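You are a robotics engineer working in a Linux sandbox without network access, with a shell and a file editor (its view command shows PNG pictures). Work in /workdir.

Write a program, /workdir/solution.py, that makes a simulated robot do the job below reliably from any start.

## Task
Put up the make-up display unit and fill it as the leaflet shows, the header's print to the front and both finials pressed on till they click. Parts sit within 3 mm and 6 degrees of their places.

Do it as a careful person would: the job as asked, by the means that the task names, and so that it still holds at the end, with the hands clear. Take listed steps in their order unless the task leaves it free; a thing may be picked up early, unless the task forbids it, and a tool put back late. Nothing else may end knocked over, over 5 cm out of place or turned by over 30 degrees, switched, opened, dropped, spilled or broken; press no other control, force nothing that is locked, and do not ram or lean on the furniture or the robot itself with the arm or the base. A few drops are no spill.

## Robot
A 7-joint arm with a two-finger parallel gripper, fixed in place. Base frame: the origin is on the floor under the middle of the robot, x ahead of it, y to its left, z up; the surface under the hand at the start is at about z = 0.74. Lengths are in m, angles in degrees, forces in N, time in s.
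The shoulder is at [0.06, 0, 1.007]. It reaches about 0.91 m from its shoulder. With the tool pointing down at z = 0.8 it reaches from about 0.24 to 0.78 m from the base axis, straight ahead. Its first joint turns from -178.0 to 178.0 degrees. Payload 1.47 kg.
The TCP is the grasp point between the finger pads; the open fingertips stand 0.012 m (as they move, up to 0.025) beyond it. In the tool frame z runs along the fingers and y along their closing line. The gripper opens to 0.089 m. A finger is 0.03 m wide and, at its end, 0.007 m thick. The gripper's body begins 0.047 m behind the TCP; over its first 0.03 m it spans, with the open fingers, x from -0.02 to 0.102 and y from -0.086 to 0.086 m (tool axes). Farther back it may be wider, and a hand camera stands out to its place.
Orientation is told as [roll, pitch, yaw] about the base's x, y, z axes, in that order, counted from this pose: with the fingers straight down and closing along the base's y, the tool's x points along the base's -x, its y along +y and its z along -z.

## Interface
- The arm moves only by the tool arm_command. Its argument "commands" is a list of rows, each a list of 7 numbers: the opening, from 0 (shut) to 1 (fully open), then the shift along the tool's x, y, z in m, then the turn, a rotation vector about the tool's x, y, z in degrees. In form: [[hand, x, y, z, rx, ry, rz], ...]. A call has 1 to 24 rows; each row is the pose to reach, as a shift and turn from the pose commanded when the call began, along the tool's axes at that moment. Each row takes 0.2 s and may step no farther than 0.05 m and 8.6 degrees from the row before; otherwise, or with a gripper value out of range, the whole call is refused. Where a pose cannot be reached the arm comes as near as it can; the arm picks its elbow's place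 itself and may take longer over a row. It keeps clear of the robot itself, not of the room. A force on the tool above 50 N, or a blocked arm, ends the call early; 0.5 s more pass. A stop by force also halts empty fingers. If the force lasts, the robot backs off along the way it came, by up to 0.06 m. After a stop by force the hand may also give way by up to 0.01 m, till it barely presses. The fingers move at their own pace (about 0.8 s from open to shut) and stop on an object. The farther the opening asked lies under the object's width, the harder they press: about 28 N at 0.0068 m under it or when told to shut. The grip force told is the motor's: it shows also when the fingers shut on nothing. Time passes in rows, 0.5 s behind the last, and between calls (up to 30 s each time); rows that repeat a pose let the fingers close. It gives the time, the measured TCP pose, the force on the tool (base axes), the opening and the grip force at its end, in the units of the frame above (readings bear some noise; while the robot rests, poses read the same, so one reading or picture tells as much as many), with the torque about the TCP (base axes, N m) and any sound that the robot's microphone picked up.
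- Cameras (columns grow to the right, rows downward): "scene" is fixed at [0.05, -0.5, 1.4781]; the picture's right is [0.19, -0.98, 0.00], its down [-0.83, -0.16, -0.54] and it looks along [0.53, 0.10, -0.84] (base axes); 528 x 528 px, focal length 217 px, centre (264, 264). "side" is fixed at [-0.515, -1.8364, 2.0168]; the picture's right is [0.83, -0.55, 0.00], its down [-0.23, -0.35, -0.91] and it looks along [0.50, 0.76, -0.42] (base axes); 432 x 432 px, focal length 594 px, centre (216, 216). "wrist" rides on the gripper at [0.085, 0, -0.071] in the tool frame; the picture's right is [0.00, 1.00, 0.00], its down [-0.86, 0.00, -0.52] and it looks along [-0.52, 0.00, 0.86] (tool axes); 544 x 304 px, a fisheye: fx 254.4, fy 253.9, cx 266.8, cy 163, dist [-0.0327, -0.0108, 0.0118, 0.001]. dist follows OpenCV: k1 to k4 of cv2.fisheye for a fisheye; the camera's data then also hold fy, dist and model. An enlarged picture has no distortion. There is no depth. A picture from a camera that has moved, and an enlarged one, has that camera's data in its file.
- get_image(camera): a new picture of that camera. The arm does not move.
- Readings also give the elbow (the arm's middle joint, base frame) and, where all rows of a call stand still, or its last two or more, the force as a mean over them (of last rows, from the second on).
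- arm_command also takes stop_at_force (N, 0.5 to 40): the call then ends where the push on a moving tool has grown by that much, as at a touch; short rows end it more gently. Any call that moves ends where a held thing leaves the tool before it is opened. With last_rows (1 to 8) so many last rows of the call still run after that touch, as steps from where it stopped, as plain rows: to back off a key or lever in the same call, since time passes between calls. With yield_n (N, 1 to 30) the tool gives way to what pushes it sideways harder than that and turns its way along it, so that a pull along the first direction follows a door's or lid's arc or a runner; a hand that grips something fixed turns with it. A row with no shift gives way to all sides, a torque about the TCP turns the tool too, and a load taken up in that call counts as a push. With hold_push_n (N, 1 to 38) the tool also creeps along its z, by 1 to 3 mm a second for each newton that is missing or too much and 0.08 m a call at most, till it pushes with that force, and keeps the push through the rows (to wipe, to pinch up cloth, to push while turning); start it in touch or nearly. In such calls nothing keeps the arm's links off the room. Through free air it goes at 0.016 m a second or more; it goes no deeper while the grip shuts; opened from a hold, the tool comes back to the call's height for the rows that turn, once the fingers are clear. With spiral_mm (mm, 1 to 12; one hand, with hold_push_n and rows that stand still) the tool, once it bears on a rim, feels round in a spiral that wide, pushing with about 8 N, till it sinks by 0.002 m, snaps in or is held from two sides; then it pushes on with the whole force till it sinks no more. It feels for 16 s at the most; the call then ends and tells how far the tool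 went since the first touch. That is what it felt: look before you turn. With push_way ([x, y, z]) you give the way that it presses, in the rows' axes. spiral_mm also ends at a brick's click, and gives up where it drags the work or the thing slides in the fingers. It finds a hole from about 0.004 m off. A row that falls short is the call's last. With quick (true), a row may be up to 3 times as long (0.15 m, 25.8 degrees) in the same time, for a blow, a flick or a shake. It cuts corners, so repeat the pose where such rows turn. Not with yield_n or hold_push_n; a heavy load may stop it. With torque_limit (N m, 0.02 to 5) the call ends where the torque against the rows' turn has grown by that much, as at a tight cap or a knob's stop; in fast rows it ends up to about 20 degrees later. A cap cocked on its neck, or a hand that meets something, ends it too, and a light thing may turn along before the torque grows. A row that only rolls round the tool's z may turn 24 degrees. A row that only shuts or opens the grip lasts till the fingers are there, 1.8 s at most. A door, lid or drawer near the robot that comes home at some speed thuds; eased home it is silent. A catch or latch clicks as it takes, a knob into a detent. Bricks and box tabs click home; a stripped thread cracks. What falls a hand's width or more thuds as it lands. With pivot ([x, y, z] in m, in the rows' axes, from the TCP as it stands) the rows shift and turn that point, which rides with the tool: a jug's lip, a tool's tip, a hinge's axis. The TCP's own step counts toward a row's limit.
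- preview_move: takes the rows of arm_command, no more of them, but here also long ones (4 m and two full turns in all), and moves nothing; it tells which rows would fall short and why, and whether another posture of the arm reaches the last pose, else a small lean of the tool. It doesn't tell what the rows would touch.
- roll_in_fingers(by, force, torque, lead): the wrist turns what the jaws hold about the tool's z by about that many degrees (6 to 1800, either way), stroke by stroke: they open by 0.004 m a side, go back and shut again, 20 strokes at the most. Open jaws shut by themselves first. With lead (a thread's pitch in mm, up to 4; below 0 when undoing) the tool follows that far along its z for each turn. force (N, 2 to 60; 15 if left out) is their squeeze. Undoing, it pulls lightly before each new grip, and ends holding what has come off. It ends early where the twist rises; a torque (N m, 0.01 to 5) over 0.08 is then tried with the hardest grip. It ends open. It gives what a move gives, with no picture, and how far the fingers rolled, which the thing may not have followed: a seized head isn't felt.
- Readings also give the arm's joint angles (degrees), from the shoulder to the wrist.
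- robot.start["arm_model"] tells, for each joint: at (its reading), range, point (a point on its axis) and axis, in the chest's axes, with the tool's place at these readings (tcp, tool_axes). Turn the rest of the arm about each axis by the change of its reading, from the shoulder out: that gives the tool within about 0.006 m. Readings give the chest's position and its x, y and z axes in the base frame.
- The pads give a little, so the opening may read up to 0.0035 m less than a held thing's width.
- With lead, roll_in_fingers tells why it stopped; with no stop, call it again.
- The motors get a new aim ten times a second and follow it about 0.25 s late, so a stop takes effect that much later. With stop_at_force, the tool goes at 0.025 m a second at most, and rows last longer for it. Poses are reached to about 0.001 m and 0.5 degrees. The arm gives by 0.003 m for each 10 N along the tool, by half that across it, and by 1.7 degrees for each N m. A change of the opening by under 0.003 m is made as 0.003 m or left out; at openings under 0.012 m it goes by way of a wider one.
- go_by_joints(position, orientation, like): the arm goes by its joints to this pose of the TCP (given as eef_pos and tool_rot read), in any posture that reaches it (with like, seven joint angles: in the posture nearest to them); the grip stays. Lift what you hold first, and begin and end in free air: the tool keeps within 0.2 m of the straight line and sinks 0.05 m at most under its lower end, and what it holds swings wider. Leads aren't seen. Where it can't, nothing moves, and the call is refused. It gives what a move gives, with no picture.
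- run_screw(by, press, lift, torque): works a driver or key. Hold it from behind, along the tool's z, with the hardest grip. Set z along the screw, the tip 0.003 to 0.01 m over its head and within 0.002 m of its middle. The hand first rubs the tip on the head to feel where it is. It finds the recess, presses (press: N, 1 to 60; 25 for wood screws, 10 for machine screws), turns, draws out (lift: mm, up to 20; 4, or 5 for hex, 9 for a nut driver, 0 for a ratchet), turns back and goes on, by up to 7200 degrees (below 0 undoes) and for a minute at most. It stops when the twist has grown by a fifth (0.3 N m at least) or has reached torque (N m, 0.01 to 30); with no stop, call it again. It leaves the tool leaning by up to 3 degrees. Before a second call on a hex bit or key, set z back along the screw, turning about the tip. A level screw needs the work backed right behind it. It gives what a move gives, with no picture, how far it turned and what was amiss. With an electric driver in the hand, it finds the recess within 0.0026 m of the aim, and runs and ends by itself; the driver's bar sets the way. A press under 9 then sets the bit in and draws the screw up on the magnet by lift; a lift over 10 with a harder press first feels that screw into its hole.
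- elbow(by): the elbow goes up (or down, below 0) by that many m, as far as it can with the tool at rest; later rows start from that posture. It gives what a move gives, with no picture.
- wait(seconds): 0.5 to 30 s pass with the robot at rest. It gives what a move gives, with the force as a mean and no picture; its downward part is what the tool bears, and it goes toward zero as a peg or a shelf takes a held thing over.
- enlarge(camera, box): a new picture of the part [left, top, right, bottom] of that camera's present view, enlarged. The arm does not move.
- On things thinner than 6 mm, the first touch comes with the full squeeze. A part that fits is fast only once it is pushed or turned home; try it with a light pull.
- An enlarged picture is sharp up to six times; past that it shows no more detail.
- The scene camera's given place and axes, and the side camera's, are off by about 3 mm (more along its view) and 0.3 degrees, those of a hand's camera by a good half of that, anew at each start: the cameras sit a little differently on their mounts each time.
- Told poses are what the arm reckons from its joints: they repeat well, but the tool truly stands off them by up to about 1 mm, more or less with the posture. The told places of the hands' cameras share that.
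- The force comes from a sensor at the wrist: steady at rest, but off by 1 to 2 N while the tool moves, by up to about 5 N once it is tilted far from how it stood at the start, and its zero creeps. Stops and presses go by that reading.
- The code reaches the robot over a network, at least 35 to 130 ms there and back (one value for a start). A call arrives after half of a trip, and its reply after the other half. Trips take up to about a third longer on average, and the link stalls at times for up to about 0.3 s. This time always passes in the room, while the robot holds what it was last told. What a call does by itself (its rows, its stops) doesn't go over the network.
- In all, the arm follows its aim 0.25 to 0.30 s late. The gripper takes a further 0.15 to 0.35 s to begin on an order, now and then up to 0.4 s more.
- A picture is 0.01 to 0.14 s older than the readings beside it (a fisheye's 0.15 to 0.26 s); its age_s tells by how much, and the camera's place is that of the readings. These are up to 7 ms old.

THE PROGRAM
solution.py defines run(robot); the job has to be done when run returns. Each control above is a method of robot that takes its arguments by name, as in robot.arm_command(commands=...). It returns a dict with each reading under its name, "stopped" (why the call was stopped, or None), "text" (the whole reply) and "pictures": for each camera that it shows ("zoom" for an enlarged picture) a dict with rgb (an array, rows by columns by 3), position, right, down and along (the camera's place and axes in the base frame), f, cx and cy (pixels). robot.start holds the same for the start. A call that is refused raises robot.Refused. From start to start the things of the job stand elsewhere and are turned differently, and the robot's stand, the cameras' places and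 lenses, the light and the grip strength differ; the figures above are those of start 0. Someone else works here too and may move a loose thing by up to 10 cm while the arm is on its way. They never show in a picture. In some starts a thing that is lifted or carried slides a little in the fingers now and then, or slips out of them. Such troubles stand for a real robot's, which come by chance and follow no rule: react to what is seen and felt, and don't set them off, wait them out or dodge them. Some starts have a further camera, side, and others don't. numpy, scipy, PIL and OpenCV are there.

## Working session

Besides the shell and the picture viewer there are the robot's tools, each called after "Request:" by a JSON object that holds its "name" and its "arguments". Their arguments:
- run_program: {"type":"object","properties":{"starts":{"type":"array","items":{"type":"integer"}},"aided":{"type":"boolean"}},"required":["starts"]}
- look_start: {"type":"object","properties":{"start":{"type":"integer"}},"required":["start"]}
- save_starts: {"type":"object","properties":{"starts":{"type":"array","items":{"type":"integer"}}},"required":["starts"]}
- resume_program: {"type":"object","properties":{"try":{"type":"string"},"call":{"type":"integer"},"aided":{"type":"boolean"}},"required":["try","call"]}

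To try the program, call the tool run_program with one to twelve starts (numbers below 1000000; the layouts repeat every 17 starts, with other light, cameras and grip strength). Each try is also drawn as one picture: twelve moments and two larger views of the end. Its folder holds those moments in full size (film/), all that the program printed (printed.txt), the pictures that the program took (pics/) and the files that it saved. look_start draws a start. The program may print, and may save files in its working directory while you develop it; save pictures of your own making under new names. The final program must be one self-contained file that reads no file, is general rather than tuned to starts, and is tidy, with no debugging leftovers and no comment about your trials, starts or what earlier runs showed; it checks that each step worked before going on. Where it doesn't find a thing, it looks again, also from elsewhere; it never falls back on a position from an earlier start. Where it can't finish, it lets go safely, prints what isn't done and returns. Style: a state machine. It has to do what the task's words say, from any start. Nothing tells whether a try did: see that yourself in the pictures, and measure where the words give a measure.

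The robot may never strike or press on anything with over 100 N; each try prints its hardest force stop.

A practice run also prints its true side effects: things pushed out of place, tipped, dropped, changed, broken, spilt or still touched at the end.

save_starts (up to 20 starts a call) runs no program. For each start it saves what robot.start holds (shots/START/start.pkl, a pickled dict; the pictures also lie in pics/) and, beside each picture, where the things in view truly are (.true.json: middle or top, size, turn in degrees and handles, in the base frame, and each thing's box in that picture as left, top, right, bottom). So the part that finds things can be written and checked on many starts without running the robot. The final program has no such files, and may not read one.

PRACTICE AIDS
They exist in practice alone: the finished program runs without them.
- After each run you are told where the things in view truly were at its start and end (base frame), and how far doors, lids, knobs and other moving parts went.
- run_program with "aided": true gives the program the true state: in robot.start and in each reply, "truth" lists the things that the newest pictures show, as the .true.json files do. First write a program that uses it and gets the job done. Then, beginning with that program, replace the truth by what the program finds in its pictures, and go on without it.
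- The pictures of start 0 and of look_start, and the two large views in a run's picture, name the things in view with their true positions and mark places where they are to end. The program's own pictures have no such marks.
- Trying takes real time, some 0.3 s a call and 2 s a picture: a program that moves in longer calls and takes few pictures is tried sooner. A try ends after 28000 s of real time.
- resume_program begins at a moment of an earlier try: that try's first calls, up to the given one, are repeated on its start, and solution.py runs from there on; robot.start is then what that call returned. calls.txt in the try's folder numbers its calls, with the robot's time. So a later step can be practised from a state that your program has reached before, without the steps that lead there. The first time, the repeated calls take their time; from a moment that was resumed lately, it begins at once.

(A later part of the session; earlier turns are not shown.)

Request:
{"name": "resume_program", "arguments": {"try": "060_start510011", "call": 441}}

```text
start 510011: the program ran to its end; ended at 1460 s after 563 calls; force stops 0; side effects: none; picture: runs/061_start510011/film.png
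truly, at the start (base frame, m): tester unit base middle [0.489, -0.071, 0.763], turned -88.0 degrees; lipstick rail middle [0.378, 0.278, 0.764], turned -96.0 degrees; beige tester lipstick middle [0.431, 0.185, 0.785], turned 70.0 degrees; pink tester lipstick middle [0.61, 0.369, 0.777], turned 99.0 degrees; orange tester lipstick middle [0.551, 0.226, 0.785], turned 91.0 degrees; red tester lipstick middle [0.469, 0.41, 0.749], turned 74.0 degrees; purple tester lipstick middle [0.653, 0.208, 0.749], turned -74.0 degrees; brown tester lipstick middle [0.596, 0.262, 0.785], turned -62.0 degrees; pink shadow pot middle [0.384, -0.454, 0.76], turned 75.0 degrees; gold shadow pot middle [0.418, -0.242, 0.76], turned -179.0 degrees; teal shadow pot middle [0.336, -0.375, 0.752], turned 53.0 degrees; purple shadow pot middle [0.485, -0.397, 0.76], turned -2.0 degrees; light foundation bottle middle [0.314, -0.293, 0.754], turned -90.0 degrees; dark foundation bottle middle [0.478, -0.318, 0.792], turned -74.0 degrees; grooved post middle [0.507, -0.26, 0.818], turned -90.0 degrees; grooved post middle [0.507, -0.46, 0.818], turned -90.0 degrees
truly, at the end (base frame, m): tester unit base middle [0.489, -0.071, 0.763], turned -88.0 degrees; lipstick rail middle [0.486, -0.071, 0.769], turned 92.0 degrees; beige tester lipstick middle [0.483, -0.002, 0.798], turned 3.0 degrees; pink tester lipstick middle [0.485, -0.03, 0.798], turned -87.0 degrees; orange tester lipstick middle [0.485, -0.058, 0.798], turned -88.0 degrees; red tester lipstick middle [0.487, -0.086, 0.798], turned 1.0 degrees; purple tester lipstick middle [0.488, -0.114, 0.798], turned 92.0 degrees; brown tester lipstick middle [0.489, -0.141, 0.798], turned -88.0 degrees; pink shadow pot middle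 [0.423, 0.017, 0.766], turned 138.0 degrees; gold shadow pot middle [0.425, -0.044, 0.766], turned -122.0 degrees; teal shadow pot middle [0.427, -0.104, 0.766], turned -47.0 degrees; purple shadow pot middle [0.429, -0.164, 0.766], turned 47.0 degrees; light foundation bottle middle [0.482, 0.039, 0.797], turned 36.0 degrees; dark foundation bottle middle [0.49, -0.181, 0.797], turned -79.0 degrees; grooved post middle [0.561, -0.173, 0.823], turned 93.0 degrees; grooved post middle [0.553, 0.037, 0.823], turned -88.0 degrees
grasp: the fingers didn't close on the rail
approach: there is no room for the hand at the rail
grasp: the fingers didn't close on the rail
approach: there is no room for the hand at the orange lipstick
set_down: the right post didn't meet the ground where it should
set_down: the right post didn't meet the ground where it should
put_back: the arm didn't get where it should (stopped in row 15: the held thing left the tool; the commanded pose is now the measured one)
The display unit is up and filled.
```

```bash
cd /workdir; ls; ls src dev; wc -l src/*.py; cat build.sh; ls -d */ ; ls runs 2>/dev/null | tail -20
```

```text
__pycache__
build.sh
crop.py
dev
lg.sh
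pics
runs
shots
solution.py
src
start0
sv
tr.sh
truth_all.txt
v
dev:
_resume.py
beta.py
cal4.py
cal5.py
calib.py
calib2.py
calib3.py
callpics.py
cand.py
cand_c.py
cand_d.py
cmp.py
collect2.py
collect_closeups.py
collect_run.py
common.py
crops.py
det.py
det2.py
ed.py
ends.py
ends2.py
evi.py
fin.py
final_a.py
final_b.py
final_c.py
fincases.py
fixsum.py
fixt.py
full.py
grid.py
heldtest.py
hplan.py
hw.pk
hw.py
hw2.py
inject.py
lastscene.py
leaf.py
leaf2.py
leaf3.py
leaf4.py
leaf5.py
lib0.py
lib1.py
mkresume.py
mos.py
mount0.pkl
noop.py
oldsv.py
ortho.py
pics.py
plan.py
q3.py
rec.py
recal.py
rep266.py
reseed.py
resurvey.py
show.py
simdrop.py
simdrop2.py
simplan.py
slips.py
src_a
src_b
src_c
stack.py
stats.py
sview.py
sweep.py
t1.py
t2.py
t3.py
trace.py
why.py
why2.py
worms.py
zoomtest.py

src:
10_geometry.py
20_shapes.py
25_parts.py
30_view.py
40_find.py
45_scene.py
50_reach.py
55_plan.py
60_arm.py
70_job.py
   101 src/10_geometry.py
   165 src/20_shapes.py
   143 src/25_parts.py
   261 src/30_view.py
   408 src/40_find.py
   308 src/45_scene.py
   205 src/50_reach.py
   286 src/55_plan.py
   153 src/60_arm.py
   574 src/70_job.py
  2604 total
#!/bin/sh
# usage: build.sh [extra dev files]
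cd /workdir; cat src/*.py > solution.py; for f in "$@"; do printf '\n\n' >> solution.py; cat "$f" >> solution.py; done; python3 -m py_compile solution.py
__pycache__/
dev/
pics/
runs/
shots/
src/
start0/
sv/
v/
057_start86492
058_start170003
058_start170004
058_start170005
058_start170008
058_start170013
058_start170016
058_start86492
059_start340000
059_start340001
059_start340002
059_start340006
059_start340007
059_start340009
060_start510010
060_start510011
060_start510012
060_start510014
060_start510015
061_start510011
```

```bash
cd /workdir; cat src/70_job.py
```

```text
# -------------------------------------------------------------------- the job

# Where the camera stands for the survey and what it looks at.
SURVEY = [((0.47, -0.42), (0.51, -0.42)), ((0.42, -0.20), (0.45, -0.20)), ((0.55, -0.05), (0.55, -0.05)),
          ((0.47, 0.00), (0.30, 0.00)), ((0.43, 0.17), (0.45, 0.17)), ((0.47, 0.42), (0.51, 0.40)),
          ((0.66, 0.44), (0.66, 0.36)), ((0.78, 0.14), (0.66, 0.17)), ((0.78, -0.14), (0.62, -0.14)),
          ((0.71, -0.38), (0.61, -0.37))]
SURVEY_HEIGHT, OVER_ALL = 1.15, 1.035
CALIBRATION = [(1.02, -110), (0.93, -110), (0.93, -40), (0.93, 40), (0.93, 110), (1.02, 110)]  # height, twist
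SHUT = 0.3 * MM  # what the opening reads at the most with nothing between the fingers
HOVER = 0.005  # of a part's foot over the mouth of its seat
LIGHT_TOUCH, DRAG_FORCE, TOUCH, PRESS_FORCE = 3.0, 4.0, 6.0, 42.0
HOME = 3.5 * MM  # how far over its seat's floor a part may seem to stop
HOPS = (0, 1, -1, 0.5, -0.5, 2, -2, 0, 1.5, -1.5)  # where a corner of the header tries for its groove (mm)
RAIL_HOPS = (0, 1, -1, 2, -2, 0)  # and the rail for its slot
BESIDE_GROOVE = 5.8 * MM  # from the middle of a post's groove to the middle of its wall
MOST_SETBACKS, MOST_LOOKS, MOST_ALARMS, MOST_TROUBLES, MOST_LIFTED = 9, 3, 2, 25, 6


class State(Enum):
    START = auto()
    SURVEY = auto()
    CHOOSE = auto()
    APPROACH = auto()
    DRAG = auto()
    GRASP = auto()
    CARRY = auto()
    GAUGE = auto()
    ALIGN = auto()
    THREAD = auto()
    INSERT = auto()
    SET_DOWN = auto()
    RELEASE = auto()
    PRESS = auto()
    RECOVER = auto()
    PUT_BACK = auto()
    FINISH = auto()
    DONE = auto()


class Job:
    """Each state has the method of its name, which does its work and gives the next state."""

    def __init__(self, robot):
        self.arm, self.scene = Arm(robot), Scene()
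        self.move = None  # what is being done
        self.surveyed = False  # nothing was touched since the last survey
        self.lost = set()  # the things that were looked for from all sides in vain
        self.clicked = set()  # the seats whose finials are fast
        self.wedged = set()  # the fallen things around which room is being made
        self.setbacks, self.alarms = Counter(), Counter()  # by the things' names
        self.troubles = 0
        self.faults = (Trouble, robot.Refused, ValueError, LookupError)  # the last two from a senseless picture

    def run(self):
        state = State.START
        while state is not State.DONE:
            try:
                state = getattr(self, state.name.lower())()
            except self.faults as trouble:
                print(f"{state.name.lower()}: {trouble}")
                self.troubles += 1
                if self.move:
                    self.setbacks[self.move.thing.name] += 1
                state = State.DONE if state is State.FINISH else State.RECOVER

    # ---- states

    def start(self):
        tool = self.arm.tool
        self.arm.rows(shifted(tool, np.outer(np.arange(1, 9) / 8, Z) * max(CLEAR_HEIGHT - tool[2, 3], 0)))
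        return State.SURVEY

    def survey(self):
        scene, views = self.scene, []
        for attempt in range(MOST_LOOKS):
            views = views[-2 * len(SURVEY):] + self.look_around(attempt)
            if "base" not in scene.things:
                self.calibrate(views)
            scene.recognise(views)
            missing = {thing.name for thing in scene.missing()}
            if missing <= self.lost:
                break
        self.lost, self.surveyed = missing, True
        return State.CHOOSE if "base" in scene.things else State.FINISH

    def choose(self):
        scene = self.scene
        for seat in self.unclicked():
            self.move = plan_pressing(scene, seat)
            if self.move and self.setbacks[self.move.thing.name] < MOST_SETBACKS:
                self.surveyed = False
                return State.PRESS
        self.move = None
        empty = [seat for seat in SEATS if not scene.occupant(seat)]
        if any(seat.kind == "header" for seat in empty):  # the finials would shut its grooves
            empty = [seat for seat in empty if seat.kind != "finial"]
        placed = [scene.occupant(seat) for seat in SEATS]
        loose = [t for t in scene.besides()
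                 if t.kind in PURCHASES and t not in placed and self.setbacks[t.name] < MOST_SETBACKS]
        for step in sorted({seat.step for seat in empty}):
            pairs = [(thing, seat) for seat in empty if seat.step == step and scene.carriers(seat)
                     for thing in loose if (thing.kind, thing.paint) == (seat.kind, seat.paint)]
            self.move = (self.plan_freeing(t for t in loose if t.name in self.wedged) or self.plan(pairs, loose)
                         or self.plan_freeing(t for t in dict(pairs) if self.surveyed and t.kind != "header"))
            if self.move:
                self.surveyed = False
                return State.APPROACH
            if pairs and not self.surveyed:
                return State.SURVEY
        return State.FINISH if self.surveyed else State.SURVEY

    def approach(self):
        arm, move = self.arm, self.move
        if arm.drift > WOUND_UP:
            self.fly_anew(self.survey_poses(0)[2])
        self.travel(approach(move.pick, LOOK_HEIGHT), opening_for(move.hold))
        self.watch(0.4)
        for _ in range(MOST_LOOKS):
            old = self.scene.things[move.thing.name]
            thing = self.locate(old, arm.close_view(old.corners, 25), loose=True)
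            if abs(thing.tilt - old.tilt) > 4 or apart(old.pose, thing.pose)[1] > 15:
                self.setbacks[thing.name] += 1
                return State.CHOOSE
            self.move = move = move._replace(thing=thing, pick=thing.pose @ inverse(old.pose) @ move.pick)
            height = arm.tool[2, 3] - move.pick[2, 3]
            if height < 2 * LOOK_HEIGHT and apart(arm.tool, approach(move.pick, height))[0] < 4 * MM:
                break
            self.check_room(move.pick)
            arm.come_down_to(approach(move.pick, LOOK_HEIGHT), step=0.03, rest=2)
        return State.GRASP if move.hold.width else State.DRAG

    def drag(self):
        """Draws a thing that can't be taken where it lies into the open."""
        arm, (thing, _, pick, place, *_) = self.arm, self.move
        self.setbacks[thing.name] += 1
        arm.go(approach(pick, arm.tool[2, 3] - pick[2, 3]), approach(pick, 2 * HOME), step=0.02)
        if not arm.feel([approach(pick, -3 * HOME)], LIGHT_TOUCH, 0.0015):
            raise Trouble(f"the fingertips didn't meet the {thing.name}")
        arm.wipe(place_of(place) - place_of(pick), DRAG_FORCE)
        arm.go(shifted(arm.tool, (pick[2, 3] + 0.02 - arm.tool[2, 3]) * Z), step=0.012)
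        return State.SURVEY

    def grasp(self):
        arm, (thing, hold, pick, *_) = self.arm, self.move
        top = thing.corners[:, 2].max() - pick[2, 3] + fingertip(arm.opening)
        above = approach(pick, min(top + 0.012, arm.tool[2, 3] - pick[2, 3]))
        arm.go(approach(pick, arm.tool[2, 3] - pick[2, 3]), above, step=0.02)
        if arm.feel([above, pick], TOUCH, 0.005):
            raise Trouble(f"the hand met something on its way down to the {thing.name}")
        off = inverse(pick) @ arm.tool
        arm.open_to(0)
        if not self.has(hold):
            arm.open_to(opening_for(hold))
            raise Trouble(f"the fingers didn't close on the {thing.name}")
        arm.grip = hold.grip @ pose(place_of(off) * [1, 0, 1]) @ turn(turn_of(off) * Y)
        del self.scene.things[thing.name]
        return State.CARRY

    def carry(self):
        arm, seat = self.arm, self.move.seat
        arm.go(shifted(arm.tool, 0.025 * Z), step=0.008)
        self.check_hold()
        self.travel(shifted(self.goal(), ((seat.depth if seat else 0) + HOVER) * Z))
        self.watch(0.2)
        if not seat:
            return State.SET_DOWN
        return State.GAUGE if seat.kind == "header" else State.ALIGN

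    def gauge(self):
        """Rests the header on the posts to feel how far it has slid in the fingers: the camera sees it edge on."""
        arm, across = self.arm, self.seat_pose()[:3, 1]
        self.look_at_seat()
        aside = np.copysign(BESIDE_GROOVE, across @ (SHOULDER - place_of(arm.tool))) * across
        resting = shifted(self.goal(), self.move.seat.depth * Z + aside)
        arm.go(shifted(resting, (arm.tool[2, 3] - resting[2, 3]) * Z), step=0.012)
        if not arm.feel([shifted(resting, -2 * HOME * Z)], LIGHT_TOUCH, 0.0015):
            raise Trouble("the header didn't meet the posts")
        self.note_slide(resting)
        arm.go(shifted(arm.tool, 2 * HOVER * Z), step=0.004, rest=2)
        return State.ALIGN

    def align(self):
        arm, seat = self.arm, self.move.seat
        for look in range(2 * MOST_LOOKS):
            if not self.look_at_seat() and look == 1:
                arm.go(shifted(arm.tool, LOOK_HEIGHT * Z), step=0.012, rest=2)
                self.look_at_seat()
            hover = shifted(self.goal(), (seat.depth + HOVER) * Z)
            distance, angle = apart(self.held.pose, arm.within_reach(hover) @ inverse(arm.grip))
            if distance < 1.5 * MM and angle < 0.7:
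                return State.THREAD if seat.kind == "header" else State.INSERT
            self.check_room(self.goal())
            arm.go(shifted(hover, max(arm.tool[2, 3] - hover[2, 3], HOVER) * Z), step=0.012)
            if arm.feel([hover], TOUCH, 0.005, rest=2):
                arm.go(shifted(arm.tool, 0.02 * Z), step=0.012, rest=2)
        raise Trouble(f"the {self.move.thing.name} didn't come to rest over its seat")

    def thread(self):
        """Leads the header's corners into the grooves one after the other.

        The posts rock in their sockets and would follow a corner that rubs on
        them, so a corner that doesn't go in is lifted before it tries again.
        """
        arm, half = self.arm, self.move.thing.shape.halves[0, 0]
        mouth = shifted(self.seat_pose(), self.move.seat.depth * Z)
        side = np.sign(mouth[:3, 0] @ (SHOULDER - posture(arm.tool).wrist))

        def tool_at(outward, first, second):
            """From how far the first corner is pushed outward, and each corner's (across, up), in mm."""
            corner, other = np.array([side * half, 0, 0]), np.array([-side * half, 0, 0])
            shift, reach = np.array([side * outward, *first]) * MM, np.array([side * outward, *second]) * MM
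            tilt = swing(other - corner, other + reach - corner - shift)
            return mouth @ shifted(turned_about(np.eye(4), corner, tilt), shift) @ arm.grip

        def lower(high, low):
            for hop in HOPS:
                arm.go(high(hop), step=0.004)
                if not arm.feel([low(hop)], LIGHT_TOUCH, 0.0012):
                    return hop
                arm.go(high(hop), step=0.004)
            raise Trouble("the header doesn't find the grooves")

        found = lower(lambda hop: tool_at(-2.5, (hop, 4), (0, 17)), lambda hop: tool_at(-2.5, (hop, -8), (0, 5)))
        lower(lambda hop: tool_at(1.5, (found, -8), (hop, 5)), lambda hop: tool_at(1.5, (found, -8), (hop, -8)))
        return State.INSERT

    def insert(self):
        """Lowers the part into its seat. The rail would tip over an end that bears, so it first tries lengthwise."""
        arm, seat, goal = self.arm, self.move.seat, self.goal()
        height, clicks = arm.tool[2, 3] - goal[2, 3], arm.clicks
        for count, hop in enumerate(RAIL_HOPS if seat.kind == "rail" else (0,)):
            aim = shifted(goal, hop * MM * self.seat_pose()[:3, 0])
            if count:
                arm.go(shifted(aim, height * Z), step=0.004)
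            arm.feel([shifted(aim, (height - MM) * Z), shifted(aim, -HOME * Z)], TOUCH, 0.002)
            if arm.tool[2, 3] - goal[2, 3] < HOME:
                break
        else:
            arm.worm_down(12)
        if seat.kind == "header" and arm.tool[2, 3] - goal[2, 3] < seat.depth / 3:  # only its floor stops it so deep
            self.note_slide(goal)
            return State.RELEASE
        if arm.clicks > clicks:
            self.clicked.add(seat.name)
        if arm.tool[2, 3] - goal[2, 3] < HOME:
            return State.RELEASE
        self.setbacks[self.move.thing.name] += 1
        arm.go(shifted(arm.tool, (goal[2, 3] + seat.depth + 2 * HOVER - arm.tool[2, 3]) * Z), step=0.008, rest=2)
        if self.setbacks[self.move.thing.name] % 3 == 0:
            raise Trouble(f"the {self.move.thing.name} doesn't go into its seat")
        return State.ALIGN

    def set_down(self):
        arm = self.arm
        self.look_at_held(arm.close_view(self.held.corners))
        goal = self.goal()
        self.check_room(goal)
        arm.go(shifted(goal, (arm.tool[2, 3] - goal[2, 3]) * Z), step=0.02)
        touched = (arm.feel([shifted(goal, 8 * MM * Z)], TOUCH, 0.005)
                   or arm.feel([shifted(goal, -4 * MM * Z)], LIGHT_TOUCH, 0.0015))
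        if not touched or arm.tool[2, 3] - goal[2, 3] > 4 * MM:
            raise Trouble(f"the {self.move.thing.name} didn't meet the ground where it should")
        return State.RELEASE

    def release(self):
        arm, move = self.arm, self.move
        self.check_hold()
        self.scene.put(self.held)
        self.wedged.discard(move.thing.name)
        arm.grip = None
        arm.open_to(opening_for(move.hold))
        thing = self.scene.things[move.thing.name]
        rise = thing.corners[:, 2].max() - arm.tool[2, 3] + fingertip(arm.opening) + 0.015
        arm.go(shifted(arm.tool, max(rise, 0.03) * Z), step=0.012, rest=2)
        self.locate(thing, arm.close_view(thing.corners, 25), [self.seat_pose()] if move.seat else [], loose=True)
        if not (move.seat and self.scene.occupant(move.seat)):
            self.setbacks[thing.name] += 1
        return State.CHOOSE

    def press(self):
        """Presses a finial on with the tips of the shut fingers."""
        arm, (thing, hold, _, tool, seat, _) = self.arm, self.move
        self.travel(shifted(tool, 0.02 * Z), 0.035)
        for post in self.scene.carriers(seat):
            self.locate(post, arm.close_view(post.corners))
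        tool = self.seat_pose() @ hold.grip
        arm.open_to(0)
        arm.go(shifted(tool, 0.02 * Z), shifted(tool, 2 * HOME * Z), step=0.008)
        if arm.press(PRESS_FORCE):
            self.clicked.add(seat.name)
        else:
            self.setbacks[thing.name] += 2
        arm.go(shifted(tool, 0.03 * Z), step=0.008)
        return State.CHOOSE

    def recover(self):
        if self.arm.grip is not None:
            self.arm.open_to(0)
            if self.arm.width > SHUT:
                return State.PUT_BACK
        self.arm.grip = self.move = None
        return State.SURVEY if self.troubles < MOST_TROUBLES else State.FINISH

    def put_back(self):
        """Returns the held thing to where it was taken; if that fails, it is lowered where it is."""
        arm, move = self.arm, self.move
        try:
            self.travel(shifted(move.pick, 0.03 * Z))
            self.look_at_held(arm.close_view(self.held.corners))
            back = move.pick @ inverse(move.hold.grip) @ arm.grip
            arm.come_down_to(shifted(back, 0.03 * Z), step=0.02)
        except self.faults as trouble:
            print(f"put_back: {trouble}")
        if arm.width > SHUT:
            arm.feel([shifted(arm.tool, (TABLE_Z - self.held.corners[:, 2].min() - HOME) * Z)], LIGHT_TOUCH, 0.002)
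            self.scene.put(self.held)
        arm.grip = None
        arm.open_to(max(arm.width, move.hold.width) + SLACK_OPENING)
        return State.RECOVER

    def finish(self):
        undone = [seat.name for seat in SEATS if "base" not in self.scene.things or not self.scene.occupant(seat)]
        undone += [f"{seat.name} (no click)" for seat in self.unclicked()] if "base" in self.scene.things else []
        print("Not in place: " + ", ".join(undone) if undone else "The display unit is up and filled.")
        self.fly(self.survey_poses(0)[2])
        return State.DONE

    # ---- planning

    def plan(self, pairs, loose):
        """The next move for these things and seats: one that gets a thing on, else one that makes room for that."""
        for makeshift in (False, True):
            for scene in self.scene.doubted(dict(pairs)):
                if move := self.plan_onward(scene, pairs, makeshift):
                    return move
            hindrances = [other for pair in pairs for other in self.hindrances(scene, pair, loose, makeshift)]
            moves = (plan_aside(s, other, makeshift) for other in hindrances for s in self.scene.doubted([other]))
            if move := next(filter(None, moves), None):
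                return move
        stuck = (thing for thing in [*dict(pairs), *hindrances] if not plan_aside(scene, thing, True))
        return next(filter(None, (plan_dragging(self.scene, thing) for thing in stuck if thing.kind != "header")), None)

    def plan_onward(self, scene, pairs, makeshift):
        """The best move into a seat, else a step on the way to one."""
        moves = []
        for thing, seat in pairs:
            moves += filter(None, [plan_seating(scene, thing, seat)])
            if moves and moves[-1].mark > ROOMY:
                break
        things = {thing: seat for thing, seat in pairs if thing.kind != "header"}
        if all(move.mark < FAIR - 2 * self.setbacks[move.thing.name] for move in moves):
            standing = filter(None, (plan_standing(scene, thing, makeshift) for thing in things))
            moves += [move for move in standing
                      if move.thing.tilt > 10 or plan_seating(scene, after(move), things[move.thing])]
        if not moves:
            moves += filter(None, (plan_laying(scene, thing, makeshift, seat)
                                   for thing, seat in things.items() if thing.tilt > 10))
        return max(moves, key=lambda move: move.mark + 3 * (move.seat is not None), default=None)

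    def hindrances(self, scene, pair, loose, makeshift):
        """The loose things that keep a thing from getting on toward its seat."""
        thing, seat = pair
        ends = np.array([thing.middle, place_of(scene.seat_pose(seat))])
        gaps = {other: np.linalg.norm(ends - other.middle, axis=1).min() - other.shape.radius - thing.shape.radius
                for other in loose if other is not thing and other.kind != "header"}
        near = sorted((other for other in gaps if gaps[other] < 0.07), key=gaps.get)
        if not (near and self.plan_onward(scene.without(*near), [pair], makeshift)):
            return []
        return [other for other in near if self.plan_onward(scene.without(other), [pair], makeshift)] or near

    def plan_freeing(self, things):
        """The move that gets one of the things out from among other parts or, till there is one, takes a part away.

        That may be a part that is in its seat already; it is put back afterwards.
        """
        scene = self.scene
        for thing in things:
            near = sorted((t for t in scene.besides(thing.name) if self.may_be_lifted(t)),
                          key=lambda other: np.linalg.norm((other.middle - thing.middle)[:2]))[:MOST_LIFTED]
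            for count in range(len(near) + 1):
                cleared = scene.without(*near[:count])
                if move := plan_aside(cleared, thing, True) or plan_dragging(cleared, thing):
                    self.wedged.add(thing.name)
                    return plan_aside(scene, near[count - 1], False) if count else move
            self.wedged.discard(thing.name)
        return None

    def may_be_lifted(self, thing):
        carries = any(thing in self.scene.carriers(seat) and self.scene.occupant(seat) for seat in SEATS)
        return (thing.kind in ("lipstick", "bottle", "pot", "post") and not carries
                and self.setbacks[thing.name] < MOST_SETBACKS / 2)

    def unclicked(self):
        return [seat for seat in SEATS
                if seat.kind == "finial" and self.scene.occupant(seat) and seat.name not in self.clicked]

    def seat_pose(self):
        move = self.move
        frame = self.scene.seat_pose(move.seat)
        if frame is None:
            raise Trouble(f"what carries the {move.seat.name} isn't in place")
        return turned_like(move.thing.shape, frame, after(move).pose)

    def goal(self):
        """The tool's pose when the held thing is where it is going. A slight tilt is left as it is."""
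        move = self.move
        frame = self.seat_pose() if move.seat else after(move).pose
        tilt = swing(frame[:3, 2], self.held.pose[:3, 2])
        if np.linalg.norm(tilt) < 0.6 and apart(frame, self.held.pose)[0] < 0.12:
            frame = pose(place_of(frame), (turn(tilt) @ frame)[:3, :3])
        return frame @ self.arm.grip

    def check_room(self, tool):
        relief = Relief(self.scene.with_heap_lower(HEAP_DOUBTS[-1]), self.move.thing.name)
        if relief.lack(tool[None], hand_around(self.move.hold), [(0, 0)]).max() > 0:
            raise Trouble(f"there is no room for the hand at the {self.move.thing.name}")

    # ---- moving

    @property
    def held(self):
        return self.move.thing.at(self.arm.tool @ inverse(self.arm.grip))

    def has(self, hold):
        return max(hold.width - 4.5 * MM, SHUT) < self.arm.width < hold.width + 3 * MM

    def check_hold(self):
        if not self.has(self.move.hold):
            raise Trouble(f"the {self.move.thing.name} slipped out of the fingers")

    def note_slide(self, tool):
        """The upright thing in the fingers bears where it should with the tool at that pose."""
        self.check_hold()
        slid = self.arm.tool[2, 3] - tool[2, 3]
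        if abs(slid) > 2 * MM:
            self.arm.grip = shifted(self.arm.grip, slid * Z)

    def travel(self, goal, opening=None):
        """Takes the hand, and what it holds, over everything to a pose straight above the goal."""
        arm = self.arm
        points = hand_points(round(arm.width, 3), round(arm.width if opening is None else opening, 3))
        if arm.grip is not None:
            points = np.vstack([points, apply(inverse(arm.grip), surface(self.move.thing.shape))])
        path = Relief(self.scene).route(arm.tool, goal, points[::2], laden=arm.grip is not None)
        if path is None:
            raise Trouble("the arm has no free way there")
        if apart(arm.tool, path[0])[0] > 0.005:
            arm.go(path[0], step=0.03)
        arm.keep_elbow_up()
        arm.opening = arm.opening if opening is None else opening
        arm.go(*path[1:], rest=2)

    def fly(self, goal):
        """Takes the empty hand to a pose high over the table."""
        arm = self.arm
        if arm.tool[2, 3] > OVER_ALL and arm.width > 0.08 and arm.jump(goal):
            return
        try:
            self.travel(goal, FULL_OPENING)
        except Trouble:
            if not self.fly_anew(goal):
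                raise

    def fly_anew(self, goal):
        """The same from any posture, which is put right on the way; tells whether it could."""
        self.arm.withdraw()
        self.arm.open_to(FULL_OPENING)
        return self.arm.tool[2, 3] > OVER_ALL and self.arm.jump(goal)

    # ---- looking

    @staticmethod
    def survey_poses(attempt):
        """Later attempts look from a little to the side."""
        aside = 0.05 * (0, 1, -1)[attempt]
        poses = [looking([x - abs(aside) * (x > 0.6), y + aside, SURVEY_HEIGHT], [*target, TABLE_Z + 0.02],
                         0.3 * bearing(np.array([x, y]))) for (x, y), target in SURVEY]
        return [p for p in poses if reachable(p)]

    def look_around(self, attempt):
        poses, views = self.survey_poses(attempt), []
        first = int(apart(self.arm.tool, np.array(poses))[0].argmin())
        for tool in poses[first:] + poses[:first]:
            self.fly(tool)
            views += [self.arm.wide_view(), self.arm.close_view()]
        return views

    def calibrate(self, views):
        """Finds the base and, from pictures of it, the camera's true place on the hand."""
        arm, base = self.arm, self.scene.find_base(views)
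        if base:
            close = []
            for height, twist in CALIBRATION:
                place = np.r_[base.middle[:2], height]
                self.travel(shifted(leaning(np.zeros(3), bearing(place - SHOULDER) + 180 + twist), place))
                close.append(arm.close_view(base.corners))
            base, arm.mount = calibrate(base, close, arm.mount)
            self.scene.put(base)
            for view in views:
                view.mount_at(arm.mount)

    def watch(self, radius):
        """Checks that the things in sight around the hand still are where they were."""
        view = self.arm.wide_view()
        colours = [Colours(view, self.scene.grey)]
        for thing in self.scene.besides():
            if (thing.kind in ("leaflet", "header") or self.alarms[thing.name] >= MOST_ALARMS
                    or np.linalg.norm(thing.middle - place_of(view.tool)) > radius):
                continue
            others = self.hiding(thing)
            share, seen = paint_seen(thing, colours, others)
            if seen > 0.15 and share < 0.12:
                result = fit(thing, [view], others, 0.002, (1, 1, 1, 1, 1, 1))
                if result.amount > 15 and result.share < GOOD_FIT:
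                    self.alarms[thing.name] += 1
                    raise Trouble(f"the {thing.name} isn't where it was")

    def hiding(self, thing):
        """All that may stand between the camera and a thing."""
        held = [] if self.arm.grip is None else [self.held]
        return [other for other in self.scene.besides() + held if other.name != thing.name]

    def locate(self, thing, view, alternatives=(), loose=False):
        """Brings a thing's pose up to date from a close picture, unless that shows too little of it."""
        others = self.hiding(thing)

        def fits(frames):
            starts = [(levelled(f), SETTLED) if thing.at(f).tilt < 1.5 else (f, (3, 3, 1, 2, 2, 3)) for f in frames]
            return [fit(thing.at(frame), [view], others, reach, slack)
                    for (frame, slack), reach in product(starts, (0.002, 0.005))]

        results = fits([thing.pose, *alternatives])
        if results[0].amount < IN_SIGHT:
            return thing
        result = first_or_better(results)
        if loose and (result.weakest < CLEAR_FIT or thing.kind == "rail"):
            result = first_or_better([result] + fits(slid_poses(thing)))
        if loose and thing.kind != "header" and not convincing(result, CLEAR_FIT):
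            result = reconsider(result, [Colours(view, self.scene.grey)], others, self.scene)
            result = result._replace(thing=self.scene.settled(result.thing, [view]))
        if not convincing(result, SURE_FIT if loose else GOOD_FIT):
            raise Trouble(f"the {thing.name} isn't where it was")
        thing = result.thing
        self.scene.put(by_its_pin(thing, [view], others) if thing.kind == "post" and thing.tilt > 10 else thing)
        return self.scene.things[thing.name]

    def look_at_held(self, view):
        """Brings the grip up to date; tells whether the picture allowed that."""
        self.check_hold()
        thing = self.move.thing.at(view.tool @ inverse(self.arm.grip))
        result = fit_held(thing, view, self.hiding(thing))
        if result:
            self.arm.grip = inverse(result.thing.pose) @ view.tool
        return result is not None

    def look_at_seat(self):
        """Sees the held part and what carries its seat in the same picture.

        The header hides the posts.
        """
        seat, held = self.move.seat, self.held
        mouth = held.at(shifted(self.goal() @ inverse(self.arm.grip), seat.depth * Z))
        view = self.arm.close_view(np.vstack([held.corners, mouth.corners]), 20)
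        seen = self.look_at_held(view)
        for carrier in self.scene.carriers(seat) if seat.kind != "header" else ():
            self.locate(carrier, view)
        return seen


def run(robot):
    Job(robot).run()
```

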